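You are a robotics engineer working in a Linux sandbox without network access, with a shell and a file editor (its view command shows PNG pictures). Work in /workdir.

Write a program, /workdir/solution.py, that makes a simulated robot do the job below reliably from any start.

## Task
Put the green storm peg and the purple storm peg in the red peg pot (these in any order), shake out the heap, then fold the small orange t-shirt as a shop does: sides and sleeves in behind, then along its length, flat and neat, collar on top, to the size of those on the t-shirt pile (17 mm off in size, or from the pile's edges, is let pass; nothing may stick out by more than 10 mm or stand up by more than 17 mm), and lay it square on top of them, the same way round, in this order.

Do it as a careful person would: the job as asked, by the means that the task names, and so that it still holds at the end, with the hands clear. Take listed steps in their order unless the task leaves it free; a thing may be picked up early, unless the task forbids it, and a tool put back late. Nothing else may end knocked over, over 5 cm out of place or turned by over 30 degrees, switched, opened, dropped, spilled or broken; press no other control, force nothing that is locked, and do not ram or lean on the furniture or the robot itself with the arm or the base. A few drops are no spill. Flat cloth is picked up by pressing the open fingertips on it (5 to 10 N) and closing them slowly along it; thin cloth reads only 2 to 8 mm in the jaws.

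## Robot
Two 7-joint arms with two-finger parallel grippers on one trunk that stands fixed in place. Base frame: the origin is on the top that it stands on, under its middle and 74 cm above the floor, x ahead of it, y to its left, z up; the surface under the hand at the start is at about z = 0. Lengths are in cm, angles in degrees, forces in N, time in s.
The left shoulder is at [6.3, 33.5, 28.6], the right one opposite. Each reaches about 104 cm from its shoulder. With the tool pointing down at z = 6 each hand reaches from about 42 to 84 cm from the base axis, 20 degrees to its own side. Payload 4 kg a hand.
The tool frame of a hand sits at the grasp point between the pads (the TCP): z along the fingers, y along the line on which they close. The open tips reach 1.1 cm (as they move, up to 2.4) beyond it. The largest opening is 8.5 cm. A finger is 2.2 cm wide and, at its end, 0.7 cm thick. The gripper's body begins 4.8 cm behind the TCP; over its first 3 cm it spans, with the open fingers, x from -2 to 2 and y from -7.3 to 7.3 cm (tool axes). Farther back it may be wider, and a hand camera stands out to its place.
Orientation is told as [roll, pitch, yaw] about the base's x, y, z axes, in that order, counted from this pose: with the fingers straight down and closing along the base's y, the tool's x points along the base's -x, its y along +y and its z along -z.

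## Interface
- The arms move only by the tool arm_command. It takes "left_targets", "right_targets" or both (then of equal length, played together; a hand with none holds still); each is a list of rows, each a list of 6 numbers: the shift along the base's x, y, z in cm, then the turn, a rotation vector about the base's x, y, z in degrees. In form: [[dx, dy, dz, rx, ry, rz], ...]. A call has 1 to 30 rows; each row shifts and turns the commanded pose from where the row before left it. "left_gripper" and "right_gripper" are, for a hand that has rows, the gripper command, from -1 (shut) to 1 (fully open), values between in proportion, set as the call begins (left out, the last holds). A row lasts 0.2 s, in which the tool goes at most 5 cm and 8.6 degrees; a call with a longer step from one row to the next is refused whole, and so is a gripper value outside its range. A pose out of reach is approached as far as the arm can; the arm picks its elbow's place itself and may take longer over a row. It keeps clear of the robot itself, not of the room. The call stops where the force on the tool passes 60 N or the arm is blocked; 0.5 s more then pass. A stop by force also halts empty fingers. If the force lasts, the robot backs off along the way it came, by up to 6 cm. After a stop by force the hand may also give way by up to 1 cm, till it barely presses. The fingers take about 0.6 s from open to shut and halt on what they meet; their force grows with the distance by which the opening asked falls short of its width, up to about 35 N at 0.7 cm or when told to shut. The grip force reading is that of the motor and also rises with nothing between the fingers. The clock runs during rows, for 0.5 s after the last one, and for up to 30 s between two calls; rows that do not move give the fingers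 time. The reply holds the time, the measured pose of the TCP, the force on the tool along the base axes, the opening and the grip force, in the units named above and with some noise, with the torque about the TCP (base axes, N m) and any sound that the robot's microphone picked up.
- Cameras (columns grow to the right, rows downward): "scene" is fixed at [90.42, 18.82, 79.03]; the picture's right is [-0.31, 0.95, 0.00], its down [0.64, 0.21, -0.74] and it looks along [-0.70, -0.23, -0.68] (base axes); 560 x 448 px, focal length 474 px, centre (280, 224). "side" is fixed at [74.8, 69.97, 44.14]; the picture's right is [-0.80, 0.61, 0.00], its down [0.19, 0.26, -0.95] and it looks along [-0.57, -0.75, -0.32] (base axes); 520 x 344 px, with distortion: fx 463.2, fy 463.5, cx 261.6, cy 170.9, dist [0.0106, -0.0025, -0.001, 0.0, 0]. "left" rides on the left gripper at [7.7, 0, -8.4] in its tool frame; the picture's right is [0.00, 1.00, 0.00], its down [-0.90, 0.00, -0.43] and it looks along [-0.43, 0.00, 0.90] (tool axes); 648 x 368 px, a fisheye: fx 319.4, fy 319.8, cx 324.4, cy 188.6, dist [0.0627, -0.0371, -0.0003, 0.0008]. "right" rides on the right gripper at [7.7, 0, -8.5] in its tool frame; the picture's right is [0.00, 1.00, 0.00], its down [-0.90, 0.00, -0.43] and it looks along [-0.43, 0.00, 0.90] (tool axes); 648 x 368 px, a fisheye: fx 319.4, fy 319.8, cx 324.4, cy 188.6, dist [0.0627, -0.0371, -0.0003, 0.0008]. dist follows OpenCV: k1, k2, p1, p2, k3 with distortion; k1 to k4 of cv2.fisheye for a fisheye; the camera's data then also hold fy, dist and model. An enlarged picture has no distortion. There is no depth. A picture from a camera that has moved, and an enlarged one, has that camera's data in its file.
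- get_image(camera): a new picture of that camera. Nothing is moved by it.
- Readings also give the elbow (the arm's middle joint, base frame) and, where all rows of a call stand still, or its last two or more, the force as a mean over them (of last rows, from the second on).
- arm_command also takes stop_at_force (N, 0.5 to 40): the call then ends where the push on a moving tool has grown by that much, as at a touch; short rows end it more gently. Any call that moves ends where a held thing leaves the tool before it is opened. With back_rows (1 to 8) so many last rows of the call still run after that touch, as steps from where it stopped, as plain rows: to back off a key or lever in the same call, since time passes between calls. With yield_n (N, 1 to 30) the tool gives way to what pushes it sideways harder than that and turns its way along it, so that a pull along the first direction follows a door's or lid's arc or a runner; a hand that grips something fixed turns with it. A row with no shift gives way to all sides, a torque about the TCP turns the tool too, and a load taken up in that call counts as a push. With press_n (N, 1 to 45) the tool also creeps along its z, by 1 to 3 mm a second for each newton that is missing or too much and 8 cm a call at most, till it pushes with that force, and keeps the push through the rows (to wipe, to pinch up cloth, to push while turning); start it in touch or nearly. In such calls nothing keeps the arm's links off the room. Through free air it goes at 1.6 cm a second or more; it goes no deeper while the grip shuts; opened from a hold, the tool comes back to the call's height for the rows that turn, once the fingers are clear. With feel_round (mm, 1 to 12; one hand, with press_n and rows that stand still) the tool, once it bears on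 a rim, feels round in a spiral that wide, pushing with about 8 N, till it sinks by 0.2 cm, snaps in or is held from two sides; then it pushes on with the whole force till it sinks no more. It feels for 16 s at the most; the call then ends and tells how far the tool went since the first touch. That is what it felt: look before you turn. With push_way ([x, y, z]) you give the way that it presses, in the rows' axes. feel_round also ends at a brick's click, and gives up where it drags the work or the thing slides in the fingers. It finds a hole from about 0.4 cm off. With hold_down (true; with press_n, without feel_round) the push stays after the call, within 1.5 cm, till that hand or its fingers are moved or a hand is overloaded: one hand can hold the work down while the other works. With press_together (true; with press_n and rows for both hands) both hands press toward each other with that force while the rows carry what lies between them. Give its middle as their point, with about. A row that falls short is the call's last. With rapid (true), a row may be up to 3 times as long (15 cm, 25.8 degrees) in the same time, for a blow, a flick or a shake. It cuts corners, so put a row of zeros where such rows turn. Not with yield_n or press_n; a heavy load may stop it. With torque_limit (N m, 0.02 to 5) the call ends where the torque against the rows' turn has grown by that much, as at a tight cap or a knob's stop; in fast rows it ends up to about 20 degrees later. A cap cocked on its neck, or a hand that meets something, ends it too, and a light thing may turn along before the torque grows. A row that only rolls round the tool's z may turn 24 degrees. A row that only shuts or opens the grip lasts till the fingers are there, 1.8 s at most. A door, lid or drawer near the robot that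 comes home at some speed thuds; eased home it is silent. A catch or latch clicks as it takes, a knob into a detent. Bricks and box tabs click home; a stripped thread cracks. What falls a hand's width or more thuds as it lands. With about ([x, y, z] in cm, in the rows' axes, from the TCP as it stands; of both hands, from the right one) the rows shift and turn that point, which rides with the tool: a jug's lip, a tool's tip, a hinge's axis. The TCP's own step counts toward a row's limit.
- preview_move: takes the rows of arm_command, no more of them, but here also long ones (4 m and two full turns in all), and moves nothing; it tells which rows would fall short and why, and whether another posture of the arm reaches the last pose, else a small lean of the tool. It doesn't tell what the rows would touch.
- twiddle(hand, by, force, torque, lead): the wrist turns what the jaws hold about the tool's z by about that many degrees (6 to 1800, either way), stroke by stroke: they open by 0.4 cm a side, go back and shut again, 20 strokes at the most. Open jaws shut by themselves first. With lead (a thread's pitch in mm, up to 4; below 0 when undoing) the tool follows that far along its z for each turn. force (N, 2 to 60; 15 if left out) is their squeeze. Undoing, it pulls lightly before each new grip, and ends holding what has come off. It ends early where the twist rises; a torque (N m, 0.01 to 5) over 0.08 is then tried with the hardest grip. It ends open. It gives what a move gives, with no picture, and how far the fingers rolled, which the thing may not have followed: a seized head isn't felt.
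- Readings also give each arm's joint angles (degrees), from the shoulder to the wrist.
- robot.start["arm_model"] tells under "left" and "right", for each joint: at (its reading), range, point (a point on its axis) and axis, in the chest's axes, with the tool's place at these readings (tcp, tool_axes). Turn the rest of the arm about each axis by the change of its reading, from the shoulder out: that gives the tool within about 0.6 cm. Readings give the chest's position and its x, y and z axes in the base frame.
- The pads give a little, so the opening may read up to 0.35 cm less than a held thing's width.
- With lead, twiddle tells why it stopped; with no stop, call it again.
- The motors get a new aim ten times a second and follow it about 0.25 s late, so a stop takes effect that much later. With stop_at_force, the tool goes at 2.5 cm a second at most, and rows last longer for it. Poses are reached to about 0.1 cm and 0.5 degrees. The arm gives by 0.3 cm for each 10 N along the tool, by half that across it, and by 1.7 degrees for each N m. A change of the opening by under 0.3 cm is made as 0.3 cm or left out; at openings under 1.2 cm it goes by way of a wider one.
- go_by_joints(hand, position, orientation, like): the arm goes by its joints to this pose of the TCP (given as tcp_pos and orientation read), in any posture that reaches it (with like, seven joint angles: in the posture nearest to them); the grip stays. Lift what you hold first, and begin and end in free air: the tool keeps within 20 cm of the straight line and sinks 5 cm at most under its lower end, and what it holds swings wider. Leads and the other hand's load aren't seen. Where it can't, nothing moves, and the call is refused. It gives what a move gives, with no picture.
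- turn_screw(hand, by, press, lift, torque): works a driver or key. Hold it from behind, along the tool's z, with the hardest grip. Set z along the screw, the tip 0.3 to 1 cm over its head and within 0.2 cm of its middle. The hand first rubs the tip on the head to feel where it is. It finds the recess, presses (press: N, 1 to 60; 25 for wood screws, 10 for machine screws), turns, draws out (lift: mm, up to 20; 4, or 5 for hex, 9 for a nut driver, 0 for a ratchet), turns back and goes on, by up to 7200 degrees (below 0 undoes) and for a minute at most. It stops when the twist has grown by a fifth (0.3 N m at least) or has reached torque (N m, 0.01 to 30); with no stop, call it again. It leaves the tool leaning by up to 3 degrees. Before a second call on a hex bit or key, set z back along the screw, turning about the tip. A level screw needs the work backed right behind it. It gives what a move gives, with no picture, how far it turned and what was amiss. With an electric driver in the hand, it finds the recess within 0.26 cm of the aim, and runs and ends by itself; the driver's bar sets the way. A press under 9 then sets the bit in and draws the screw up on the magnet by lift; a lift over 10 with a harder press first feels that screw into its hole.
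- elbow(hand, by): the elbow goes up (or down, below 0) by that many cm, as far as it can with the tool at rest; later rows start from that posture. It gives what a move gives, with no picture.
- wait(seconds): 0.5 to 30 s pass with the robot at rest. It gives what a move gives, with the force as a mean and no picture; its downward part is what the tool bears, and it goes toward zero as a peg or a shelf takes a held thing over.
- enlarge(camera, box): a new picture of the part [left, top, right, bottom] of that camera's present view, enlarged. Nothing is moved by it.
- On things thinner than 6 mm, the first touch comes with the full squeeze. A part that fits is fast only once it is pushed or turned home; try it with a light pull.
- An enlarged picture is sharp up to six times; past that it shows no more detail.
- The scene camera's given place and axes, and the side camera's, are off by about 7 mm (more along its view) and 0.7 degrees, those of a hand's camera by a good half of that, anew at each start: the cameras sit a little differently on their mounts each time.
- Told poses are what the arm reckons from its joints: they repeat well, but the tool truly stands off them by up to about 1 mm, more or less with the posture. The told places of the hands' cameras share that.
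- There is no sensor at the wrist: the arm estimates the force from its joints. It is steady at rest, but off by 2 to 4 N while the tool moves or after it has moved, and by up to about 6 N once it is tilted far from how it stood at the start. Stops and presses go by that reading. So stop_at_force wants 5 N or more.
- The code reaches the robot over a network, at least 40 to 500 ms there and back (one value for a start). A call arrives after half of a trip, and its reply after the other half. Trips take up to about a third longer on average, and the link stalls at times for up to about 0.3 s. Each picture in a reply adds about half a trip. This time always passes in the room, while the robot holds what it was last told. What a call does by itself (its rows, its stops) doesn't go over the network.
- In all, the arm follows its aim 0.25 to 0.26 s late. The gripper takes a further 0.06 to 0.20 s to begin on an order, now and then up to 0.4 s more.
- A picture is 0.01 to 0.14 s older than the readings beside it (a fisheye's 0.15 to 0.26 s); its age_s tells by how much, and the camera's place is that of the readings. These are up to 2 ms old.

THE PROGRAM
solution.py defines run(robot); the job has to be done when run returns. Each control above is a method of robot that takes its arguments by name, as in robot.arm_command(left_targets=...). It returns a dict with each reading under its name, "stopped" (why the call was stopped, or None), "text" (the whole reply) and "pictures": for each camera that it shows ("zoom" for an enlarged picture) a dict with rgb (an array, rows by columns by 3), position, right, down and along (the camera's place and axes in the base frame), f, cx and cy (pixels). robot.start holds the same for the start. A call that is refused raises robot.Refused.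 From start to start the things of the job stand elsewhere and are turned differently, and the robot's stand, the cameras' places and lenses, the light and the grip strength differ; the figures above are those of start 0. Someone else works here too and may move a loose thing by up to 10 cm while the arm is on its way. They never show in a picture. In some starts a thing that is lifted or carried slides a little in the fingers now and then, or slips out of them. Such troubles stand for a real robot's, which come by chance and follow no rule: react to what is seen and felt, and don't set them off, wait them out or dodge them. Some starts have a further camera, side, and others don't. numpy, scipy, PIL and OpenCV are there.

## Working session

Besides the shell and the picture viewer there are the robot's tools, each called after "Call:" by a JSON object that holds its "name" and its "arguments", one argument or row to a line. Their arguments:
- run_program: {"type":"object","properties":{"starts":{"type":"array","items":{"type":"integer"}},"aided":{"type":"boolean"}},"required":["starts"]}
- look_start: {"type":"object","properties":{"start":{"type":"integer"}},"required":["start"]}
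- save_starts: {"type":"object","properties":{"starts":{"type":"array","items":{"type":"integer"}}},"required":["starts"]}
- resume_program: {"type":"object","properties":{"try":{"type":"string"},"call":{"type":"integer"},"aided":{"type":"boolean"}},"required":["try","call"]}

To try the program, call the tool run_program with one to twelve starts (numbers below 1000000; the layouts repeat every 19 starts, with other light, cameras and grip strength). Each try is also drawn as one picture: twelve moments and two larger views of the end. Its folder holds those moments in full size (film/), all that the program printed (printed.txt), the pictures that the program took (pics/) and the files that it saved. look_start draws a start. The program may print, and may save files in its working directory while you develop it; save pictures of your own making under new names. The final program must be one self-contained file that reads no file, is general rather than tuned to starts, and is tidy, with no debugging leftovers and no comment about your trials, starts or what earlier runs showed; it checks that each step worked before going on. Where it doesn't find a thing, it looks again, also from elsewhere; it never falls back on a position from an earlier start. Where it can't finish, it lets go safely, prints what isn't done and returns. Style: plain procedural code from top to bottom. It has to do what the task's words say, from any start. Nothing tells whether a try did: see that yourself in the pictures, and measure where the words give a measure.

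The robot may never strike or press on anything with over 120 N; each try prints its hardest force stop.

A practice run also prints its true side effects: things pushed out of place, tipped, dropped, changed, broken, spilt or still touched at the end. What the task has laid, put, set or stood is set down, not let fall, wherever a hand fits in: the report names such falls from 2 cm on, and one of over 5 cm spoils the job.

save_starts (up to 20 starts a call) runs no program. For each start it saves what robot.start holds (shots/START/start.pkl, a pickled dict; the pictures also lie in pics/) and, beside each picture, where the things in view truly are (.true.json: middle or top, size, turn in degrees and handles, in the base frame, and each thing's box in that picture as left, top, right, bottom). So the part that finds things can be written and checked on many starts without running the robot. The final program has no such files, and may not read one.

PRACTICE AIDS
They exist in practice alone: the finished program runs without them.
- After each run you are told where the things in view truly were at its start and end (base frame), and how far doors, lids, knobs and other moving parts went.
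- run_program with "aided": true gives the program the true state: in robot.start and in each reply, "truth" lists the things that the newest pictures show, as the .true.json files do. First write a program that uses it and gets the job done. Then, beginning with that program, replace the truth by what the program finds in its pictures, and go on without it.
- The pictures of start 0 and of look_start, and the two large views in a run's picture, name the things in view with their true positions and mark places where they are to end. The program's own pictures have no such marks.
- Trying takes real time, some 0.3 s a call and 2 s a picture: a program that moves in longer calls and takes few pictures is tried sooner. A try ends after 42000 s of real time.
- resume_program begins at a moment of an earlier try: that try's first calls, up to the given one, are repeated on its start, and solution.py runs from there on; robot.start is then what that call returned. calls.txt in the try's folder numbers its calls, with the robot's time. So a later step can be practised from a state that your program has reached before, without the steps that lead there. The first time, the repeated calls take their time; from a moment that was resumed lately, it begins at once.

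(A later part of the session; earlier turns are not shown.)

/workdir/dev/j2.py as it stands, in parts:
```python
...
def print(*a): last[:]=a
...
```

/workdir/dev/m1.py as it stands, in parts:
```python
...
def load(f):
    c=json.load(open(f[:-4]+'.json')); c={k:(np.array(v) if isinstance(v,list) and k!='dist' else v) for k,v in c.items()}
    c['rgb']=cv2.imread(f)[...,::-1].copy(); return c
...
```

```bash
cd /workdir/dev; cat m1.py; ls /workdir; ls /workdir/* | head -80
```

```text
"""m1.py RUN [all]: measure the shirt on the pile from an unaided run's pictures"""
import sys,glob,os,json,pickle,numpy as np,cv2,importlib.util
from multiprocessing import Pool
np.set_printoptions(precision=1,suppress=True,linewidth=250)
def load(f):
    c=json.load(open(f[:-4]+'.json')); c={k:(np.array(v) if isinstance(v,list) and k!='dist' else v) for k,v in c.items()}
    c['rgb']=cv2.imread(f)[...,::-1].copy(); return c
def one(d):
    sp=importlib.util.spec_from_file_location('s',d+'/solution.py'); S=importlib.util.module_from_spec(sp); sp.loader.exec_module(S)
    fs=sorted((f for f in glob.glob(d+'/pics/*.png') if not os.path.basename(f).startswith('000')),key=lambda f:int(os.path.basename(f).split('_')[0]))
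    kind=[f.split('_')[-1][:-4] for f in fs]
    views=[(k,load(f)) for k,f in zip(kind[:8],fs[:8])]; S.calibrate(views)
    S.table['edge']=max(S.find_table_edge(S.remounted(c,S.mounts[h])) for h,c in views[-2:])
    S.glance=lambda *a:0
    class R:
        def __init__(s,l): s.l=iter(l)
        def get_image(s,camera): return {'pictures':{camera:load(next(s.l))}}
        def enlarge(s,camera,box): return {'pictures':{'zoom':load(next(s.l))}}
    out=[]; i=0
    while i<len(fs):
        if kind[i]!='zoom': i+=1; continue
        j=i
        while j<len(fs) and kind[j]=='zoom': j+=1
        S.take_stock(R(fs[i-3:i-1]),('pile',)); pile=S.table['pile']
        bundle=S.find_bundle(S.remounted(load(fs[i-1]),S.mounts['right']),1.0)
        res=[]
        for k in (i,j-2):
            try:
                shirt,printed,heights=S.inspect(R(fs[k:k+2])); fl=S.flaws_of(shirt,printed,heights)
            except S.Setback: continue
            P=S.flat(S.PATCH[shirt]); L,W=pile[2:]
            beyond=np.array([P[:,0].max()-.4-L/2,-P[:,0].min()-L/2,P[:,1].max()-W/2,-P[:,1].min()-W/2])
            cams=[S.remounted(load(f),S.mounts['left']) for f in fs[k:k+2]]
            v=[cv2.remap(c['rgb'],*S.project(c,pile[0]+pile[1]*S.PATCH,7.5),cv2.INTER_LINEAR) for c in cams]
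            res.append(dict(beyond=beyond,fl=fl,view=v,heights=heights,shirt=shirt,star=S.PATCH[printed].mean() if printed.any() else 0,top=np.percentile(heights[heights>0],[99.7,50])))
        out.append(dict(pile=pile,bundle=bundle,res=res,rounds=(j-i)//2-1)); i=j
    return out
if __name__=='__main__':
    ds=sorted(glob.glob(f'/workdir/runs/{sys.argv[1]}_start*'),key=lambda d:int(d.split('start')[1]))
    A=dict(zip(ds,Pool(6).map(one,ds))); pickle.dump(A,open(f'm_{sys.argv[1]}.pkl','wb'))
    T=[[],[]]
    for d,out in A.items():
        for n,a in enumerate(out):
            if not a['res']: print(d[23:],n,'not on the pile'); continue
            r=a['res'][-1]; p=a['pile']
            print(d[23:].ljust(6),n,'pile %.1f,%.1f @%.0f %.1fx%.1f'%(p[0].real,p[0].imag,np.angle(p[1]*-1j,deg=True),*p[2:]),'len %.1f w %.1f'%a['bundle'][2:],'first',a['res'][0]['beyond'],'last',r['beyond'],'star %.1f'%r['star'].real,'top',r['top'],a['rounds'],[round(float(v),2) for v in r['fl'].values()])
            im=np.ascontiguousarray(r['view'][0][...,::-1]); L,W=p[2:]
            cv2.rectangle(im,(int(150-W*5),int(170-L*5)),(int(150+W*5),int(170+L*5)),(255,255,255),1)
            im=np.ascontiguousarray(im[::-1,::-1])
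            for c,t in (((255,255,255),3),((0,0,0),1)): cv2.putText(im,f'{d[23:]} #{n}',(2,14),0,0.5,c,t)
            T[n<len(out)-1].append(im)
    for t,f in zip(T,'ab'):
        if not t: continue
        while len(t)%6: t.append(t[0]*0)
        cv2.imwrite(f'/workdir/v/{f}.png',np.vstack([np.hstack(t[i:i+6]) for i in range(0,len(t),6)]))
__pycache__
dev
pics
runs
shots
solution.py
start0
v
/workdir/solution.py

/workdir/__pycache__:
solution.cpython-313.pyc

/workdir/dev:
_b.py
base.py
base0.py
before_tidy.py
dbg.py
dbg0.py
e1.py
e2.py
e3.py
f1.py
f2.py
f3.py
f4.py
f5.py
fake.py
fin.py
fin.sh
j1.py
j2.py
kin.py
lays.py
lg.py
log.txt
m1.py
m_025.pkl
mk.sh
mont.py
names.py
old
p1_arms.py
p2_see.py
p3_pegs.py
p4_cloth.py
p5_job.py
q1.py
q2.py
r_all.py
r_pegs.py
r_probe.py
r_t.py
rel.py
rel_00.npz
rel_01.npz
rel_02.npz
rel_03.npz
rel_04.npz
rel_05.npz
rel_06.npz
rel_07.npz
rel_08.npz
rel_09.npz
rel_10.npz
rel_11.npz
rel_12.npz
rel_13.npz
rel_14.npz
rel_15.npz
rel_16.npz
rel_17.npz
replay.py
res.py
rv.py
sm.py
sp.py
st.py
t1.py
t10.py
t11.py
t12.py
t13.py
t2.py
t3.py
t4.py
t5.py
```

```bash
cd /workdir/dev; sed -n 270,553p p4_cloth.py
```

```text
                cam = look(robot, lane())
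                mask = find_cloth(cam)
                if shows_print(cam, mask):
                    way = -1 - 0.6j * SIDE[hand]
                    raise Setback("the shirt lies on its back")
                border = outline(mask)
                origin, heading, miss = fit(SHIRT, border, border.mean() - SHIRT.mean(), 1)
                print("fit", origin, np.angle(heading, deg=True), "area", area(mask), "miss", np.percentile(miss, [50, 80, 95, 100]))  #D
                if area(mask) > 1400 and np.percentile(miss, 95) < 1.8:
                    return border, origin, heading
        except Setback as trouble:
            print("Trying again:", trouble)
            put_back(robot)
    raise Setback("the shirt would not lie flat")


# ---------------------------------------------------------------- folding

def fold_over(robot, ends, tilts, height, rise, opening, wipe):
    """Carry what the hands hold in an arc to these ends; a tilted hand lays it down flatter."""
    ways = {}
    for h, end in ends.items():
        start, tilt = pose_of(h), tilts.get(h, 0)
        line = end - spot(start)
        ways[h] = [pose(spot(start) + line * (1 - np.cos(np.pi * t)) / 2,
                        start[2] + (height + tilt / 60) * t + (1 + rise * abs(line) / 2) * np.sin(np.pi * t),
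                        start[3], spot(start[4:]) * (1 - t) - tilt * t * unit(line)) for t in np.linspace(0, 1, 7)[1:]]
    carry(robot, ways, step=3)
    release(robot, ends, opening, wipe * unit(line), 2 * unit(line))
    for h in tilts:
        move(robot, {h: [clear(h) * [1, 1, 1, 1, 0, 0]]})


def fold_side(robot, hand, border, origin, heading, creases, tilts):
    """Fold the hand's side of the shirt onto its back, along a line this far from the middle at the sleeve and at the hem."""
    side = SIDE[hand]
    own = sided((border - origin) / heading, side)
    cuff = own[abs(own - (0.65 * SLEEVE_TOP + 0.35 * SLEEVE_LOW)).argmin()] - 0.9j
    room = (table[hand] - (origin + heading * cuff.real).imag) * side - 4.3  # keeps the fingers off the tray and the pile
    bites = {hand: cuff.real + 1j * min(cuff.imag, room), OTHER[hand]: corner_of(own, -1 + 1j) + 1.3 - 0.7j}
    print("bites", *bites.values(), creases)  #D
    points = {h: origin + heading * sided(b, side) for h, b in bites.items()}
    pinch(robot, {h: pose(p, 0, yaws_for(h, [p], [1j * heading], [table["pile"][0]])[0]) for h, p in points.items()}, 3)
    ends = {h: b.conjugate() + 2j * crease + slack for (h, b), crease, slack in zip(bites.items(), creases, (2.3j - 0.7, 1.6j))}
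    ends = {h: origin + heading * sided(end, side) for h, end in ends.items()}
    fold_over(robot, ends, tilts, height=1.2, rise=0.6, opening=3, wipe=2.5)


def side_line(border, origin, heading, side):
    """How far from the middle the shirt's side runs, at the sleeve and at the hem."""
    own = (border - origin) / heading
    own = own[(own.imag * side > 4) & (own.real < -6) & (own.real > 3 - LENGTH)]
    if own.size < 20:
        raise Setback("a side of the shirt is out of shape")
    print("side", side, np.array([(own.imag * side)[abs(own.real - x).argmin()] for x in (-6, -12, -18, -24, -30, -36, -40)]))  #D
    return np.polyval(np.polyfit(own.real, own.imag * side, 1), [-15, 1.5 - LENGTH])


def fold_sides(robot, border, origin, heading):
    """Fold both sides in to the pile's width; gives how far to the left the shirt then lies."""
    widths = table["pile"][3] - np.array([0.4, 2.8])  # narrower at the hem, which is to lie hidden
    half = (border - origin) / heading
    half = half[half.imag > -4]
    fold_side(robot, "right", border, origin, heading, widths / 2 - [0.5, 0.3], {})
    if origin.imag > 3:
        starts = {"left": origin + heading * (-37 - 1j), "right": origin + heading * (-9 - 6j)}
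        drag(robot, {h: (p, (p - origin) / heading + origin.real) for h, p in starts.items()})
        origin, heading = origin.real + 0j, 1
    border = outline(find_cloth(look(robot, origin.imag), 0.5))
    origin, heading, _ = fit(half, border, origin, heading)
    crease = side_line(border, origin, heading, -1)
    if abs(crease - widths / 2).max() > 3:
        raise Setback("the first side did not stay folded")
    fold_side(robot, "left", border, origin, heading, np.clip(widths - crease, 7, 10.5), {"left": 35})
    return origin.imag


def find_bundle(cam, z):
    """Middle, direction, length and width of the folded shirt, which points away from the robot."""
    middle, heading, length, width = box(outline(find_cloth(cam, z)))
    if abs(heading.real) < 0.7:
        heading, length, width = heading * 1j, width, length
    return middle, heading * np.sign(heading.real), length, width


def ends_at(own, y):
    """Where a line along the folded shirt, this far from its middle, enters and leaves it."""
    line = own[abs(own.imag - y) < 0.6].real
    if not line.size:
        raise Setback("the folded shirt is out of shape")
    return np.array([line.min(), line.max()])


def fold_hem(robot, y):
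    """Lay the hem short of the shoulders, so that the shirt becomes as long as the pile."""
    cam = look(robot, y)
    middle, heading, length, width = find_bundle(cam, 0.7)
    if abs(length - LENGTH) > 4 or abs(width - table["pile"][3]) > 2.5:
        raise Setback("the sides are not folded to the pile's width")
    origin, border = middle + heading * length / 2, outline(find_cloth(cam, 0.5))
    left, right = side_line(border, origin, heading, 1), side_line(border, origin, heading, -1)
    own = (border - origin) / heading
    lines = (left[1] - right[1]) / 2 + np.array([1, -1]) * max(6.2, (left[1] + right[1]) / 2 - 2.4)
    bites = {h: ends_at(own, line)[0] + 1.3 + 1j * line for h, line in zip(HANDS, lines)}
    print("strip", left, right, "length", length, width, *bites.values())  #D
    # The lean brings the outer finger down to the table, where it gathers the lowest layer too.
    pinch(robot, {h: pose(origin + heading * b, 0.3, 180 + np.angle(heading, deg=True) + 70 * SIDE[h],
                          5 * heading * turn(-20 * SIDE[h])) for h, b in bites.items()}, 4.2, 9)
    shift = ((left[0] - right[0]) - (left[1] - right[1])) / 2
    hem = sum(bites.values()).real / 2
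    short = min(2 * table["pile"][2] + hem, 3.7) + 9.6  # the roll of the fold and the pleat take up some length
    print("short", short)  #D
    ends = {h: origin + heading * (hem - b.conjugate() - short + 1j * shift) for h, b in bites.items()}
    fold_over(robot, ends, {}, height=2.45, rise=0.75, opening=4.5, wipe=3.6)


# ---------------------------------------------------------------- onto the pile

GRIP_LINE = 7.1  # from the middle of the folded shirt to each hand


def lay_on_pile(robot, y):
    """Take the bundle up by its shoulders and hem together, and lay it over on to its other face."""
    take_stock(robot, ("pile",))
    pile, collar, size, breadth = table["pile"]
    cam = look(robot, y)
    middle, heading, length, width = find_bundle(cam, 1.0)
    print("folded", middle, np.angle(heading, deg=True), length, width, "pile", table["pile"][0], np.angle(table["pile"][1], deg=True), *table["pile"][2:])  #D
    if abs(length - size - 1.3) > 2.2 or abs(width - breadth) > 2:
        raise Setback("the folded shirt is not of the pile's size")
    own = (outline(find_cloth(cam, 0.4)) - middle) / heading
    # The inner finger gathers the hem, and the outer one the shoulder that lies under it.
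    shoulders = np.mean([ends_at(own, GRIP_LINE * SIDE[h])[1] for h in HANDS])
    hem = LENGTH - 1 - 1.5 * length
    pleat = np.clip(shoulders - hem + 3.4, 8.7, 9.6)
    bite = min(pleat - 0.8, 8.3)
    point, hang = middle + heading * (shoulders - pleat + bite / 2), length / 2 + shoulders - pleat + 0.4
    relief(close_ups(robot, "right", middle, heading, 2, 180), middle + heading * PATCH, 0)  #D
    print("ends", shoulders, "pleat", pleat)  #D

    def held(point, z, way, lean=0):
        return {h: pose(point + 1j * way * GRIP_LINE * SIDE[h], z, 270 + np.angle(way, deg=True),
                        (lean + 15j * (h == "right")) * way) for h in HANDS}

    def over_pile(along, z, lean=0):
        return held(pile + collar * (along - size / 2 + 0.25), PILE_TOP + z, -collar, lean)

    glance(robot, {"right": pose(36 - 12j, 30, 250), "left": pose(36 + 16j, 30, 230)})
    pinch(robot, held(point, 0.6, heading, -4), bite, 10)
    rising = (3, 9), (11, hang + 1), (11, PILE_TOP + hang + 7)
    carry_both(robot, [held(point - back * heading, z, heading) for back, z in rising], step=3)
    snap(robot, point - 12 * heading, 40, 20)  #D
    brush = pleat + 1.2
    lean = np.clip(1.8 * (over_pile(hang + brush, 0)["right"][0] - 22), -20, 0)  # keeps the right arm off the trunk
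    print("hang", hang, "end", pile + collar * (hang - size / 2 + 0.25), "lean", lean)  #D
    carry_both(robot, [over_pile(-1.3, hang + 7), over_pile(-1.3, hang + 2)], step=3)
    carry_both(robot, [over_pile(-1.3, hang), over_pile(0.28 * hang, 0.83 * hang),
                       over_pile(hang - 3, 5, lean / 2), over_pile(hang, 1.7 - lean / 20, lean)], step=2)
    release(robot, HANDS, 7, brush * collar)
    move(robot, {h: [raised(pose_of(h), 10) + pose(-8 * collar, 0, 0)] for h in HANDS})
    glance(robot, {"right": pose(44, 35, 230)})


# ---------------------------------------------------------------- checking and neatening

FINE = 10  # pixels per cm in close views
PATCH = (np.arange(-17 * FINE, 17 * FINE)[:, None] + 1j * np.arange(-15 * FINE, 15 * FINE)) / FINE


def close_ups(robot, hand, point, heading, z, yaw):
    """Two enlarged pictures of a place, from above two opposite corners."""
    cams = []
    for shift in (heading * (4 + 4j), heading * (-4 - 4j)):
        glance(robot, {hand: pose(point + 4.5 * turn(yaw) + shift, z + 33, yaw, -14 * turn(yaw) - 1.7 * shift)})
        cams.append(remounted(robot.enlarge(camera=hand, box=[209, 3, 439, 233])["pictures"]["zoom"], mounts[hand]))
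    return cams


def relief(cams, points, base):
    """The height over the base at these points, as the level at which two pictures agree best, and how well they do."""
    grains = []
    for cam in cams:
        grey = np.log(cam["rgb"].astype(np.float32).sum(-1) + 20)
        scale = cam["f"] / (cam["position"][2] - base)
        grain = cv2.GaussianBlur(grey, (0, 0), 0.06 * scale) - cv2.GaussianBlur(grey, (0, 0), 0.3 * scale)
        grains.append(grain / np.sqrt(cv2.GaussianBlur(grain ** 2, (0, 0), 0.4 * scale) + 1e-6))
    levels, fits = np.arange(-0.5, 7.5, 0.1), []
    for z in levels:
        a, b = [cv2.remap(grain, *project(cam, points, base + z), cv2.INTER_LINEAR) for grain, cam in zip(grains, cams)]
        fits.append(cv2.GaussianBlur(a * b, (0, 0), 0.5 * FINE))
    fits = ndimage.gaussian_filter1d(np.array(fits), 1, axis=0)
    return cv2.medianBlur(np.float32(levels[fits.argmax(0)]), 5), fits.max(0)


def inspect(robot):
    """In the pile's own axes: where the shirt is, where its print is, and its heights (0 where they are not sure)."""
    pile, collar = table["pile"][:2]
    cams, points = close_ups(robot, "left", pile, collar, PILE_TOP + 2, 290), pile + collar * PATCH
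    views = [coloured(cv2.remap(cam["rgb"], *project(cam, points, PILE_TOP + 1.2), cv2.INTER_LINEAR), ORANGE) for cam in cams]
    cloth = ndimage.binary_opening(np.logical_and(*views), iterations=2)
    between = np.logical_and(*[np.maximum.accumulate(cloth[:, ::way], axis=1)[:, ::way] for way in (1, -1)])
    between &= PATCH.real < 3
    heights, agreement = relief(cams, points, PILE_TOP)
    sure = ndimage.binary_erosion(ndimage.binary_closing(cloth, iterations=2), iterations=6) & (agreement > 0.35)
    smooth = ndimage.maximum_filter(heights, 3) - ndimage.minimum_filter(heights, 3) < 0.8
    heights *= ndimage.binary_opening(sure & smooth, iterations=3)
    if cloth.sum() < 250 * FINE ** 2 or heights.max() <= 0:
        raise Setback("the shirt does not lie on the pile")
    return cloth | between, ndimage.binary_opening(between & ~views[0], iterations=5), heights


def flaws_of(shirt, printed, heights):
    """For each thing that may be amiss with the shirt on the pile, the share of its allowance that is used up."""
    low, high = flat(PATCH[shirt]).min(0), flat(PATCH[shirt]).max(0) - [0.4, 0]  # the collar's points count half
    offset, excess = (high + low) / 2, high - low - table["pile"][2:]
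    body = PATCH[shirt & (abs(PATCH.real - offset[0]) < 8)]
    skew = np.degrees(np.polyfit(body.real, body.imag, 1)[0])
    own = (PATCH - spot(offset)) / turn(skew)
    top, level = np.percentile(heights[heights > 0], [99.7, 50])

    def edge(way, span):
        """How far the shirt reaches this way, for each cm along that edge."""
        along = own[shirt] / way
        return np.array([along.real[abs(along.imag - at) < 0.5].max(initial=0) for at in range(-span, span + 1)])

    bulges = [side.max() - np.median(side) for side in (edge(1j, 9), edge(-1j, 9))]
    lower_layers = (heights > 0) & (heights < min(level, 2.2) - 0.6) & (abs(own.real) < 8)
    ledges = [ndimage.minimum_filter1d((lower_layers & (own.imag * side > 6)).sum(1), 3 * FINE).max() / FINE for side in (1, -1)]
    beyond = excess[:, None] / 2 + offset[:, None] * [1, -1]  #D
    print("JUDGE beyond", beyond.ravel(), "size", beyond.sum(1), "skew", skew, "bulges", np.array(bulges), "ledges", np.array(ledges), "fold", np.ptp(edge(-1, 7)), "collar", edge(1, 8)[::2], "top", top, level, "print", printed.sum() / FINE ** 2, PATCH[printed].mean() if printed.any() else 0)  #D
    return {"the shirt is not of the pile's size": abs(excess).max() / 1.7,
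            "the shirt is not square on the pile": max((abs(offset) + abs(excess) / 2).max() / 1.7, abs(skew) / 7),
            "a part of the shirt sticks out": max(bulges + ledges) / 1.0,
            "a part of the shirt stands up": (top - min(level, 2.2)) / 1.7,
            "the shirt's fold is crooked": np.ptp(edge(-1, 7)) / 1.5,
            "the shirt's front is not on top": 10 * FINE ** 2 / (printed.sum() + 1)}


def on_pile(place, z, yaw, lean=0):
    """A pose in the pile's own axes."""
    pile, collar = table["pile"][:2]
    return pose(pile + collar * place, PILE_TOP + z, yaw + np.angle(-collar, deg=True), lean * collar)


def stroke_collar(robot, side):
    """Lay a standing half of the collar over toward the pile's end, passing clear of the cloth that lies flat."""
    end = table["pile"][2] / 2
    stations = (0, 9), (0, 9), (1, 3.2), (7, 2.5), (end - 1.5, 2.3), (end + 0.5, 1.6), (end + 1, 9)
    way = [on_pile(x + 4.5j * side, z, 180, 10) for x, z in stations]
    move(robot, {"left": way}, {"left": 3.5}, step=[4.4, 4.4, 2.5, 1.5, 1.5, 1.5, 3])


def press_down(robot, heights, most):
    """Press the highest places down."""
    inside = np.array(table["pile"][2:]) / 2 - [3.5, 2]
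    level = np.median(heights[heights > 0])
    for _ in range(most):
        if heights.max() < min(level + 0.4, 2.7):
            break
        peak = PATCH.flat[heights.argmax()]
        heights = heights * (abs(PATCH - peak) > 5)
        p = on_pile(spot(np.clip([peak.real, peak.imag], -inside, inside)), 1.2, 270)
        move(robot, {"left": [raised(p, 7), raised(p, 7), p]}, {"left": 3.5}, step=[4.4, 4.4, 2])
        grip(robot, ["left"], 3.5, 4, press_n=15)
        lift(robot, ["left"], PILE_TOP + 8)


def neaten(robot):
    """Make the shirt lie flat on the pile; gives the flaws that are left."""
    shirt, printed, heights = inspect(robot)
    flaws_of(shirt, printed, heights)  #D
    for done, presses in enumerate((6, 4, 4, 3)):
        standing = [side for side in (1, -1) if heights[(PATCH.real > 4) & (PATCH.imag * side > 0)].max() > 3.3]
        if done == 1 and standing:
            print("STROKE", standing)  #D
            for side in standing:
                stroke_collar(robot, side)
        else:
            press_down(robot, heights, presses)
        shirt, printed, heights = inspect(robot)
        flaws = flaws_of(shirt, printed, heights)
        if flaws["a part of the shirt stands up"] < 0.55:
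            break
    return flaws
```

```bash
cd /workdir/dev; python3 - <<'E'
import pickle,numpy as np
np.set_printoptions(precision=1,suppress=True,linewidth=250)
A=pickle.load(open('m_025.pkl','rb'))
for d,out in A.items():
    for n,a in enumerate(out):
        if not a['res']: print(d[23:],n,'not on the pile'); continue
        r=a['res'][-1]; p=a['pile']
        print(d[23:].ljust(6),n,'pile %.1f,%.1f @%.0f %.1fx%.1f'%(p[0].real,p[0].imag,np.angle(p[1]*-1j,deg=True),*p[2:]),'len %.1f w %.1f'%a['bundle'][2:],'first',a['res'][0]['beyond'],'last',r['beyond'],'star %.1f'%r['star'].real,'top',r['top'],a['rounds'],[round(float(v),2) for v in r['fl'].values()])
E
```

```text
1900   0 pile 37.2,47.2 @86 23.1x19.1 len 24.9 w 19.3 first [-0.2 -0.9  0.4 -0.3] last [ 0.5 -0.7  0.3 -0. ] star -5.1 top [2.9 2.1] 2 [0.12, 0.39, 0.28, 0.47, 0.28, 0.31]
2852   0 pile 35.4,49.3 @69 23.1x18.9 len 25.1 w 19.8 first [ 0.8 -1.6  0.6  0.1] last [ 0.7 -1.4  0.4  0.2] star -3.5 top [2.8 2.1] 1 [0.36, 0.8, 0.35, 0.41, 0.43, 0.32]
3806   0 pile 32.7,42.9 @112 22.6x19.1 len 24.5 w 19.2 first [ 0.4 -0.5 -0.2  0.2] last [ 0.2 -0.2 -0.   0.1] star -4.9 top [2.6 2.1] 1 [0.01, 0.16, 0.11, 0.29, 0.33, 0.31]
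4758   0 pile 30.3,52.8 @121 22.9x18.9 len 24.5 w 19.4 first [-0.3 -0.3  0.7 -0.4] last [-0.2 -0.1  0.7 -0.2] star -5.9 top [2.9 2.2] 1 [0.24, 0.38, 0.38, 0.41, 0.22, 0.33]
5713   0 pile 28.5,50.3 @70 22.9x18.8 len 24.3 w 19.3 first [ 0.4 -1.4  1.   0.4] last [ 0.4 -1.   1.   0.5] star -4.8 top [2.7 2. ] 1 [0.88, 0.73, 0.28, 0.41, 0.38, 0.31]
5713   1 pile 28.4,50.5 @71 23.0x18.8 len 24.3 w 19.2 first [ 0.9 -2.   1.7 -0.1] last [ 0.5 -1.7  1.3 -0. ] star -2.7 top [2.9 2.1] 1 [0.76, 0.99, 0.4, 0.47, 0.45, 0.31]
5713   2 pile 28.4,50.5 @71 22.8x18.8 len 24.2 w 20.4 first [ 2.  -3.9  1.7 -0.2] last [ 1.6 -2.9  1.3  0.7] star -0.2 top [3.  1.9] 4 [1.17, 1.72, 0.49, 0.65, 0.42, 0.32]
5713   3 pile 28.6,50.7 @71 22.9x18.8 len 24.5 w 19.0 first [ 0.6 -2.6  0.8 -0.1] last [ 0.6 -2.2  0.8 -0.1] star -2.2 top [2.8 2.1] 1 [0.9, 1.27, 0.52, 0.41, 0.29, 0.33]
5713   4 pile 28.5,50.8 @71 22.9x18.8 len 24.5 w 19.5 first [ 1.7 -3.9  1.2  0.3] last [ 1.3 -2.7  0.9  0.4] star -0.2 top [2.9 2.1] 2 [0.87, 1.61, 0.45, 0.47, 0.4, 0.34]
6665   0 pile 34.5,49.1 @97 22.5x18.7 len 23.6 w 19.1 first [ 0.  -1.8  0.4  0. ] last [-0.2 -1.5  0.4  0.2] star -4.8 top [2.7 2. ] 1 [0.96, 0.86, 0.4, 0.41, 0.15, 0.28]
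6665   1 pile 34.4,49.2 @98 22.5x18.7 len 24.5 w 19.2 first [ 0.7 -0.9  0.6 -0.5] last [ 0.2 -0.6  0.7 -0.4] star -4.7 top [2.6 2.1] 1 [0.19, 0.39, 0.21, 0.29, 0.49, 0.3]
7618   0 pile 40.4,37.3 @98 22.6x19.0 len 24.1 w 19.2 first [-0.3 -0.6  0.7 -0.4] last [-0.4 -0.2  0.9 -0.1] star -5.5 top [2.7 2.1] 1 [0.46, 0.52, 0.19, 0.35, 0.26, 0.27]
8553   0 pile 28.3,49.0 @91 22.7x18.8 len 24.2 w 19.1 first [ 0.5 -1.8  0.6 -0.4] last [ 0.3 -1.4  0.4  0.1] star -3.8 top [2.6 2. ] 1 [0.68, 0.84, 0.28, 0.35, 0.27, 0.31]
8553   1 pile 28.9,50.4 @87 22.8x18.7 len 24.3 w 19.3 first [-0.1 -1.3  1.1  0.2] last [-0.3 -1.1  1.   0.5] star -5.2 top [2.7 2. ] 1 [0.92, 0.64, 0.39, 0.41, 0.41, 0.31]
9507   0 pile 31.2,50.4 @84 22.6x18.7 len 23.6 w 18.6 first [ 0.5 -0.8 -0.   0.6] last [ 0.4 -0.6 -0.1  0.8] star -4.4 top [2.6 2. ] 1 [0.38, 0.47, 0.66, 0.35, 0.28, 0.3]
10462  0 pile 35.9,42.7 @94 22.8x18.8 len 24.1 w 19.3 first [-0.4 -0.8  0.2 -0. ] last [-0.4 -0.7  0.1 -0. ] star -5.4 top [2.9 2.2] 1 [0.67, 0.43, 0.38, 0.41, 0.14, 0.31]
11416  0 pile 34.2,51.1 @96 22.9x18.9 len 24.5 w 19.4 first [ 0.1 -0.8  0.6 -0.1] last [-0.1 -0.3  0.3  0.1] star -5.4 top [2.5 1.9] 1 [0.28, 0.2, 0.15, 0.35, 0.28, 0.31]
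12367  0 pile 28.8,47.3 @83 22.9x18.7 len 24.4 w 19.0 first [ 1.2 -1.9 -0.1  0.3] last [ 0.8 -1.7 -0.3  0.4] star -3.3 top [2.8 2.1] 1 [0.57, 1.02, 0.2, 0.41, 0.34, 0.32]
12367  1 pile 28.9,47.5 @84 23.0x18.8 len 24.6 w 19.0 first [ 1.8 -2.   1.2 -0.6] last [ 1.6 -1.6  1.1 -0.4] star -3.2 top [2.5 2.1] 1 [0.42, 0.95, 0.2, 0.24, 0.4, 0.31]
12367  2 pile 28.9,47.7 @83 22.8x18.8 len 24.9 w 19.2 first [ 0.7 -1.8  1.  -0.6] last [ 0.5 -1.6  1.1 -0.5] star -3.6 top [2.9 2.3] 1 [0.67, 0.95, 0.36, 0.41, 0.24, 0.32]
```

```bash
cd /workdir/dev; cat p1_arms.py; sed -n 1,130p p4_cloth.py
```

```text
"""Pegs into their pot; then a heaped t-shirt is shaken out, folded and laid on the pile.

Lengths are in cm, angles in degrees. Points and directions on the table are complex numbers x + iy.
"""
from contextlib import suppress
from functools import partial
from itertools import combinations

import cv2
import numpy as np
from scipy import ndimage, optimize
from scipy.spatial import cKDTree
from scipy.spatial.transform import Rotation

HANDS = ("left", "right")
SIDE = {"left": 1, "right": -1}
OTHER = {"left": "right", "right": "left"}
SHOULDER = {"left": 6 + 33j, "right": 6 - 33j}
SHOULDER_Z, UPPER_ARM, FOREARM, HAND = 28.6, 42.1, 31.4, 33.3
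TIP = 2.3  # the fingertips' reach beyond the TCP
DOWN = np.diag([-1.0, 1.0, -1.0])
OPEN = 8.5
PATIENCE = 2200  # the time after which nothing is begun anew

readings = {}  # the robot's latest
mounts = {hand: np.zeros(6) for hand in HANDS}  # each hand camera's shift and turn on its mount
table = {}  # where things were last seen


class Setback(Exception):
    """A step did not work."""


# ---------------------------------------------------------------- arms

def unit(v):
    return v / (abs(v) + 1e-9)


def turn(degrees):
    return np.exp(1j * np.radians(degrees))


def wrap(angle):
    return (angle + 180) % 360 - 180


def pose(point, z, yaw, lean=0j):
    """Where the fingertips are, the hand's yaw, and the way and angle that the fingers lean."""
    return np.array([point.real, point.imag, z, yaw, lean.real, lean.imag])


def spot(p):
    return p[0] + 1j * p[1]


def raised(p, by):
    return p + [0, 0, by, 0, 0, 0]


def tool_axes(p):
    lean = Rotation.from_rotvec([p[5], -p[4], 0], degrees=True)
    return (lean * Rotation.from_euler("z", p[3], degrees=True)).as_matrix() @ DOWN


def tcp(p):
    return p[:3] - TIP * tool_axes(p)[:, 2]


def easy_yaw(hand, point):
    """The yaw at which the last joint is in the middle of its range."""
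    return 180 + np.angle(point - SHOULDER[hand], deg=True)


def pose_of(hand):
    axes = Rotation.from_euler("xyz", readings[hand + "_orientation"], degrees=True).as_matrix() @ DOWN
    along = axes[:, 2]
    lean = unit(spot(along)) * np.degrees(np.arctan2(abs(spot(along)), -along[2]))
    level = Rotation.from_rotvec([-lean.imag, lean.real, 0], degrees=True).as_matrix() @ axes @ DOWN
    tip = readings[hand + "_tcp_pos"] + TIP * along
    about = easy_yaw(hand, spot(tip - HAND * along)) - SIDE[hand] * readings[hand + "_joint angles"][6]
    return pose(spot(tip), tip[2], about + wrap(np.angle(spot(level[:, 0]), deg=True) - about), lean)


def within_reach(hand, p):
    """The pose, leaned toward or away from the shoulder as little as the arm needs to get there."""
    leans = spot(p[4:]) + unit(spot(p) - SHOULDER[hand]) * np.array(sorted(range(-60, 61), key=abs))
    out, down = unit(leans) * np.sin(np.radians(abs(leans))), np.cos(np.radians(abs(leans)))
    level, height = spot(p) - HAND * out - SHOULDER[hand], p[2] + HAND * down - SHOULDER_Z
    far = np.hypot(abs(level), height)
    bend = np.arccos(np.clip((FOREARM ** 2 + far ** 2 - UPPER_ARM ** 2) / (2 * FOREARM * far), -1, 1))
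    rise = np.arctan2(height, abs(level)) - bend
    wrist = np.cos(rise) * (out / unit(level)).real - np.sin(rise) * down
    good = (far > 26) & (far < 71) & (abs(level) > 14) & (wrist > np.cos(np.radians(111)))
    return pose(spot(p), p[2], p[3], leans[good.argmax()])


def note(reply):
    readings.update({k: v for k, v in reply.items() if k != "pictures"})
    return reply


def jaws(width):
    return float(np.clip(2 * width / OPEN - 1, -1, 1))


def row_between(a, b):
    rotation = Rotation.from_matrix(tool_axes(b) @ tool_axes(a).T).as_rotvec(degrees=True)
    return [float(v) for v in np.r_[tcp(b) - tcp(a), rotation]]


def move(robot, ways, widths=None, step=4.4, twist=8.2, **options):
    """Take each hand through its poses, all hands in step. True if no stop cut that short."""
    last = {h: pose_of(h) for h in ways}
    wished = dict(last)
    rows = {h: [] for h in ways}
    legs = len(next(iter(ways.values())))
    for leg, pace in enumerate(np.broadcast_to(step, legs)):
        lines = {h: np.array([last[h]] + [within_reach(h, p) for p in np.linspace(wished[h], ways[h][leg], 9)[1:]])
                 for h in ways}
        shifts = np.diff(list(lines.values()), axis=1)
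        effort = np.maximum(np.linalg.norm(shifts[..., :3], axis=2) / pace, np.linalg.norm(shifts[..., 3:], axis=2) / twist)
        clock = np.r_[0, np.cumsum(effort.max(0) + 1e-6)]
        ticks = np.linspace(0, clock[-1], int(np.ceil(clock[-1])) + 1)
        for h, line in lines.items():
            line = np.array([np.interp(ticks, clock, column) for column in line.T]).T
            rows[h] += [row_between(a, b) for a, b in zip(line, line[1:])]
            last[h], wished[h] = line[-1], ways[h][leg]
    for first in range(0, max(map(len, rows.values())), 30):
        call = {h + "_targets": r[first:first + 30] for h, r in rows.items()}
        call.update({h + "_gripper": jaws(w) for h, w in (widths or {}).items()})
        if note(robot.arm_command(**call, **options))["stopped"]:
            return False
    return True


def arrived(goals, within=1.0):
    return all(np.linalg.norm(pose_of(h)[:3] - p[:3]) < within for h, p in goals.items())


def grip(robot, hands, width, rows=1, **options):
    call = {h + "_targets": [[0.0] * 6] * rows for h in hands}
    call.update({h + "_gripper": jaws(width) for h in hands})
    note(robot.arm_command(**call, **options))


def swing_to(robot, hand, p):
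    """Go by joints, into the arm's ordinary posture."""
    angles = Rotation.from_matrix(tool_axes(p) @ DOWN).as_euler("xyz", degrees=True)
    with suppress(robot.Refused):
        note(robot.go_by_joints(hand=hand, position=tcp(p).tolist(), orientation=angles.tolist(), like=[0, 10, 0, 85, 0, 70, 0]))


def yaws_for(hand, points, closings, others=()):
    """Yaws that close the jaws along these directions at these points, easy on the wrist and with room for the camera."""
    points = np.array(points)
    yaws = np.degrees(np.unwrap(np.angle(closings))) - 90
    obstacles = np.array([0j, *SHOULDER.values(), *others])

    def cost(choice):
        room = abs((points - 8 * turn(choice))[:, None] - obstacles).min()
        return abs(choice - easy_yaw(hand, points)).max() + 25 * max(0, 13 - room)

    return min((yaws + 180 * k for k in range(-1, 5)), key=cost)



# ---------------------------------------------------------------- handling cloth

def holds_cloth(hand):
    return 0.05 < readings[hand + "_grip_width"] < 2.3


def find_room(robot):
    """Note how far the table is bare between the tray and the pile."""
    with suppress(Setback):  # the shirt may cover it
        take_stock(robot, ("pot",))
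    pile, heading, length, width = table["pile"]
    table["left"] = pile.imag - (abs(heading.imag) * length + abs(heading.real) * width) / 2
    table["right"] = find_tray_side(picture(robot, "right"), table["pot"])
    table["mid"] = (table["left"] + table["right"]) / 2


def bare(points, margin):
    """Which points lie on the table, clear of the tray, the pot and the pile."""
    return ((points.imag > table["right"] + margin - 2) & (points.imag < table["left"] - margin)
            & (points.real > 11) & (points.real < table["edge"] - 0.5) & (abs(points - table["pot"]) > POT_RADIUS + margin + 1.5))


def look(robot, y):
    """A picture from high over the table."""
    glance(robot, {"right": pose(table["edge"] - 26 + 1j * y, 48, 180, 14), "left": pose(46 + 1j * (y + 38), 42, 180)})
    return picture(robot, "right")


def come_down(robot, places, width, force=7):
    """Bring the fingertips to press on these places."""
    places = {h: within_reach(h, p) for h, p in places.items()}
    places = {h: raised(p, 0.7 + 1.2 * np.sin(np.radians(abs(spot(p[4:]))))) for h, p in places.items()}
    glance(robot, {h: raised(p, 13) for h, p in places.items()}, width)
    move(robot, {h: [raised(p, 4), p] for h, p in places.items()}, step=[4.5, 2])
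    if not arrived(places, 2):
        raise Setback("a place on the shirt is out of reach")
    for _ in range(4):
        note(robot.arm_command(**{h + "_targets": [[0.0] * 6] * 4 for h in places}, press_n=force))
        if all(readings[h + "_wrist_force"][2] > 0.6 * force for h in places):
            return


def pinch(robot, places, width, force=7):
    """Gather cloth from under the fingertips, set so far apart."""
    for wider in (0, 1.5):
        come_down(robot, places, width + wider, force)
        grip(robot, places, 0, 2, press_n=force)
        places = {h: p for h, p in places.items() if not holds_cloth(h)}
        if not places:
            return
        print("missed", *places)  #D
    raise Setback("a pinch missed the cloth")


def carry(robot, ways, holding=None, **options):
    if not move(robot, ways, **options) or not all(holds_cloth(h) for h in holding or ways):
        raise Setback("the cloth was lost or held up on the way")


def carry_both(robot, stations, **options):
    carry(robot, {h: [station[h] for station in stations] for h in stations[0]}, **options)


def clear(hand, z=20):
    return raised(pose_of(hand), max(0, z - pose_of(hand)[2]))


def lift(robot, hands, z):
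    """Raise empty hands; the call may end early where the fingers leave the cloth."""
    for _ in range(3):
        if all(pose_of(h)[2] > z - 1 for h in hands) or move(robot, {h: [clear(h, z)] for h in hands}, step=3):
            return


def release(robot, hands, width=3.5, wipe=0j, away=0j):
    """Open the jaws, brush out the pleat that they held, and rise."""
    here = {h: pose_of(h) for h in hands}
    shifts = [pose(0j, 0, 0)] * 3 + [pose(wipe, 0, 0), pose(wipe + away, 5, 0), pose(wipe + away, 12, 0)]
    move(robot, {h: p + shifts for h, p in here.items()}, {h: width for h in hands}, step=[1, 1, 1, 1.5, 2.5, 4.4])
    lift(robot, hands, min(p[2] for p in here.values()) + 12)


def aside(hand):
    return pose(46 + 1j * (table["mid"] + 42 * SIDE[hand]), 36, 180)


def put_back(robot):
    """Bring cloth that is still held to the middle of the table, and let go of it."""
    holding = [h for h in HANDS if holds_cloth(h)]
    if holding and max(pose_of(h)[2] for h in holding) > 4:
        ends = {h: pose(table["edge"] - 22 + 1j * (table["mid"] + 9 * SIDE[h]), 5, pose_of(h)[3]) for h in holding}
        for h in set(HANDS) - set(holding):
            move(robot, {h: [clear(h), aside(h)]}, {h: OPEN})
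        move(robot, {h: [clear(h), raised(p, 45), p] for h, p in ends.items()})
    low = [h for h in HANDS if pose_of(h)[2] < 12]
    if low:
        release(robot, low)


def drag(robot, pulls):
    """Slide the cloth over the table under pressed fingertips; each hand has a start and an end."""
    yaws = {h: np.clip(180, *(easy_yaw(h, a) + np.array([-60, 60]))) for h, (a, _) in pulls.items()}
    come_down(robot, {h: pose(a, 0, yaws[h]) for h, (a, _) in pulls.items()}, 2)
    move(robot, {h: [pose_of(h) + pose(b - a, 0, 0)] for h, (a, b) in pulls.items()}, step=2, press_n=7)
    lift(robot, pulls, 12)


# ---------------------------------------------------------------- shaking out

def inward(mask, point):
    return unit(GRID[mask & (abs(GRID - point) < 5)].mean() - point)


def take_tip(robot, hand, mask, score):
    """Pinch the cloth where its border scores best; gives the place, and the yaw that turns the cloth toward the other hand."""
    border = outline(mask)
    border = border[bare(border, 3) & (abs(border - SHOULDER[hand]) > 19)]
    if not border.size:
        raise Setback("no tip of the shirt lies free")
    tip = border[score(border).argmax()]
    way = inward(mask, tip)
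    yaw = yaws_for(hand, [tip], [way])[0]
    pinch(robot, {hand: pose(tip + 1.2 * way, 0, yaw)}, 4)
    yaw += np.angle(-1j * SIDE[hand] / way, deg=True)
    return tip, np.clip(yaw, 45 - 25 * SIDE[hand], 315 - 25 * SIDE[hand])


def take_hold(robot, hand, way):
    """Pinch the shirt's farthest tip, along a way if one is given; on the pile, its left shoulder. Gives the hand and its yaw."""
```

```bash
cd /workdir/dev; cat dbg.py var.py lays.py mk.sh fin.sh; ls ../runs | tail -30; ls ../runs/025_start5713; head -c 1500 ../runs/025_start5713/calls.txt
```

```text
import time, os, builtins, traceback
T0 = time.time()
START = int(os.getcwd().split("start")[-1].split("_")[0]) if "start" in os.getcwd() else 0
RUN = int(os.getcwd().split("/")[-1][:3]) if "start" in os.getcwd() else 0
def print(*a):
    with open('log.txt', 'a') as f: builtins.print(*[np.round(x, 1) if isinstance(x, (float, complex, np.ndarray)) else x for x in a], file=f)
def truth(name):
    for t in readings.get("truth", []):
        if name in t["name"]: return t
class Logged:
    def __init__(s, r): s.r, s.start, s.Refused, s.n = r, r.start, r.Refused, 0
    def __getattr__(s, name):
        def call(**k):
            import inspect
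            r = getattr(s.r, name)(**k); s.n += 1
            who = "/".join(f"{f.function}" for f in inspect.stack(0)[1:5][::-1] if f.function not in ("run", "<module>", "<listcomp>", "main"))
            if name in ("get_image", "enlarge"):
                if "truth" in r: readings["truth"] = r["truth"]
                t = truth("orange")
                p = truth("red peg pot"); q = truth("yellow")
                print(s.n, who, k["camera"], *([] if not p else ["pot", p["centre"][:2], p.get("tilt")]), *([] if not q else ["pile", q["centre"], q.get("yaw")]), *([] if not t else ["own", t["own_corners"], "neck", t["neck"], "open", t["lies_open"], "top", t["top_z"], {a: b for a, b in t.items() if a not in ("own_corners", "neck", "lies_open", "top_z", "name", "box", "centre", "corners")} or ""]))
                return r
            note(r)
            odd = [l[:150] for l in r["text"].split("\n") if any(w in l for w in ("reach", "sound", "short", "meet"))]
            hs = [h for h in HANDS if h + "_targets" in k or k.get("hand") == h]
            print(s.n, who, "t", r["time_s"], "real", round(time.time() - T0), r["stopped"] or "", odd or "", *[
                f'{h[0].upper()}{np.round(pose_of(h), 1).tolist()} w{r[h + "_grip_width"]} F{np.round(r[h + "_wrist_force"]).astype(int).tolist()} q{np.round(r[h + "_joint angles"]).astype(int).tolist()}'.replace(", ", ",").replace(".0,", ",") for h in hs])
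            return r
        return call
def snap(robot, point, size=70, z=2):
    if "scene" not in robot.start["pictures"]:
        robot.start["pictures"]["scene"] = robot.get_image(camera="scene")["pictures"]["scene"]
    cam = robot.start["pictures"]["scene"]
    d = np.array([point.real, point.imag, z]) - cam["position"]
    u, v = cam["cx"] + cam["f"] * (d @ cam["right"]) / (d @ cam["along"]), cam["cy"] + cam["f"] * (d @ cam["down"]) / (d @ cam["along"])
    r = size / 2 * cam["f"] / (d @ cam["along"])
    H, W = cam["rgb"].shape[:2]
    with suppress(robot.Refused):
        robot.enlarge(camera="scene", box=[int(max(0, u - r)), int(max(0, v - r * .7)), int(min(W, u + r)), int(min(H, v + r * .7))])
_release, _look = release, look
def release(robot, hands, *a):
    snap(robot, 35 + 1j * np.mean([pose_of(h)[1] for h in hands]), 60)
    _release(robot, hands, *a)
def look(robot, y):
    cam = _look(robot, y)
    snap(robot, 35 + 1j * y, 60)
    return cam
def peek(robot):
    if V.get("peek"):
        for h in HANDS: robot.get_image(camera=h)
_relief = relief
def relief(cams, points, base):
    z, q = _relief(cams, points, base)
    n = len([f for f in os.listdir(".") if f.startswith("rel_")])
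    view = [cv2.remap(c["rgb"], *project(c, points, base + 1.2), cv2.INTER_LINEAR) for c in cams]
    np.savez_compressed(f"rel_{n:02d}.npz", z=z.astype(np.float16), q=q.astype(np.float16), view=np.array(view), base=base, t=readings["time_s"], pile=np.array(table["pile"]))
    return z, q
VARIANTS = [dict(height=2.6, opening=5, wipe=3.5, short=7.9), dict(height=2.3, opening=4, wipe=2.5, short=8.5)]
V = VARIANTS[START // 19 % len(VARIANTS)]
PATIENCE = 430
_run, _fold_sides = run, fold_sides
def fold_sides(*a):
    global PATIENCE
    print("STATE", repr(table), repr({h: m.round(3).tolist() for h, m in mounts.items()}))
    PATIENCE = 1
    return _fold_sides(*a)
def run(robot):
    print(V)
    _run(Logged(robot))
import re,glob,sys,numpy as np
def arr(s): return np.array([float(x) for x in s.replace(',',' ').split()])
def lays(runs):
    out=[]
    for run in runs:
      for d in sorted(glob.glob(f'/workdir/runs/{run}_start*')):
        L=open(d+'/log.txt').read().split('\n'); cur=None; nrel=0
        V=eval(L[0]) if L[0].startswith('{') else {}
        for l in L:
            if l.startswith('folded'):
                m=re.match(r'folded \((.*?)\) (\S+) (\S+) (\S+) pile \((.*?)\) (\S+) (\S+) (\S+)',l)
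                cur=dict(d=d,V=V,mid=complex(m[1]),head=np.exp(1j*np.radians(float(m[2]))),length=float(m[3]),width=float(m[4]),pile=complex(m[5]),collar=np.exp(1j*np.radians(float(m[6]))),size=float(m[7]),J=[]); out.append(cur)
            if cur is None: continue
            if l.startswith('ends'):
                cur['rel']=nrel; nrel+=1; cur['sh']=float(l.split()[1]); cur['ends']=l
            if l.startswith('JUDGE'):
                cur['J'].append((nrel,arr(re.search(r'beyond \[(.*?)\]',l)[1]),float(re.search(r'skew (\S+)',l)[1]),complex(l.split()[-1]))); nrel+=1
            P=re.findall(r'([LR])\[(.*?)\] w(\S+)',l)
            if ('lay_on_pile/pinch/come_down t' in l or 'lay_on_pile/pinch/come_down/grip' in l) and len(P)==2: cur['down']=[(arr(p),float(w)) for _,p,w in P]
            if 'lay_on_pile/pinch/grip' in l and len(P)==2: cur['grip']=[(arr(p),float(w)) for _,p,w in P]
            if 'lay_on_pile/carry_both' in l and 'up' not in cur and len(P)==2: cur['up']=[(arr(p),float(w)) for _,p,w in P]
            if 'lay_on_pile/snap' in l and ' own ' in l: cur['hung']=np.array(eval(re.search(r'own (\[\[.*?\]\])',l)[1])); cur['neck']=eval(re.search(r'neck (\[.*?\])',l)[1])
            if 'lay_on_pile/close_ups right' in l and ' own ' in l: cur['flat']=np.array(eval(re.search(r'own (\[\[.*?\]\])',l)[1]))
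            if 'lay_on_pile/release/snap' in l and ' own ' in l: cur['pre']=np.array(eval(re.search(r'own (\[\[.*?\]\])',l)[1])+[eval(re.search(r'neck (\[.*?\])',l)[1])])
            if 'inspect/close_ups left' in l and ' own ' in l and 'post' not in cur: cur['post']=np.array(eval(re.search(r'own (\[\[.*?\]\])',l)[1])+[eval(re.search(r'neck (\[.*?\])',l)[1])])
            if l.startswith('hang'): m=re.match(r'hang (\S+) end \((.*?)\)',l); cur['hang']=float(m[1]); cur['end']=complex(m[2])
    return [c for c in out if c['J']]
if __name__=='__main__':
    np.set_printoptions(precision=1,suppress=True,linewidth=250)
    for c in lays(sys.argv[1:]):
        loc=[((p[0]+1j*p[1]-c['mid'])/c['head']).real for p,w in c['down']]; w=np.array([w for p,w in c['down']])
        inner=np.array(loc)-w/2; e=((c['end']-c['pile'])/c['collar']).real
        print(c['d'][14:].replace('start',''),c['rel'],'len',c['length'],'sh',c['sh'],'inner',inner,'outer',inner+w,'gw',[w for p,w in c['grip']],[w for p,w in c['up']],'hemz',c['hung'][:2,2]-c['up'][0][0][2] if 'hung' in c else '', 'end %.1f'%e,'first',c['J'][0][1],'last',c['J'][-1][1],c['J'][-1][2])
#!/bin/bash
cd /workdir/dev; cat "$@" > ../solution.py; python3 -m py_compile ../solution.py; date
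#!/bin/bash
cd /workdir/dev; cat p1_arms.py p2_see.py p3_pegs.py p4_cloth.py p5_job.py | grep -v '#D$' | python3 -c "
import sys,re
s=sys.stdin.read(); s=re.sub(r'\n+# -----', '\n\n\n# -----', s); open('../solution.py','w').write(s)"; python3 -m py_compile ../solution.py; python3 names.py ../solution.py; wc ../solution.py; date
023_start888
023_start891
023_start899
023_start903
023_start906
023_start911
024_start916
024_start919
024_start921
024_start922
024_start926
024_start928
024_start932
024_start934
024_start936
024_start942
024_start943
024_start948
025_start10462
025_start11416
025_start12367
025_start1900
025_start2852
025_start3806
025_start4758
025_start5713
025_start6665
025_start7618
025_start8553
025_start9507
calls.txt
film
film.png
pics
printed.txt
solution.py
1 6.5 s go_by_joints
2 13.8 s go_by_joints
3 15.8 s arm_command
4 16.0 s get_image
5 16.3 s get_image
6 19.8 s arm_command
7 20.0 s get_image
8 20.3 s get_image
9 23.3 s arm_command
10 23.5 s get_image
11 23.9 s get_image
12 26.6 s arm_command
13 26.8 s get_image
14 27.1 s get_image
15 30.8 s arm_command
16 31.0 s get_image
17 31.3 s get_image
18 33.6 s arm_command
19 36.9 s arm_command
20 37.1 s get_image
21 38.8 s arm_command
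22 39.0 s get_image
23 40.3 s arm_command
24 43.0 s arm_command
25 44.3 s arm_command
26 46.0 s arm_command
27 46.3 s get_image
28 48.8 s arm_command
29 51.7 s arm_command
30 51.9 s get_image
31 53.3 s arm_command
32 54.6 s arm_command
33 56.4 s arm_command
34 56.6 s get_image
35 58.8 s arm_command
36 59.0 s get_image
37 59.3 s get_image
38 61.5 s arm_command
39 64.5 s arm_command
40 64.7 s get_image
41 66.4 s arm_command
42 66.6 s get_image
43 68.0 s arm_command
44 70.7 s arm_command
45 72.0 s arm_command
46 73.8 s arm_command
47 74.0 s get_image
48 76.0 s arm_command
49 79.0 s arm_command
50 79.2 s get_image
51 81.0 s arm_command
52 82.3 s arm_command
53 84.0 s arm_command
54 84.2 s get_image
55 86.4 s arm_command
56 86.7 s get_image
57 87.0 s get_image
58 87.4 s get_image
59 89.7 s arm_command
60 89.9 s get_image
61 91.4 s arm_command
62 94.5 s arm_command
63 96.2 s arm_command
64 97.7 s arm_command
65 99.2 s arm_command
66 104.8 s arm_command
67 108.0 s arm_command
68 112.9 s arm_command
69 113.1 s get_image
70 115.2 s arm_command
71 116.9 s arm_co
```

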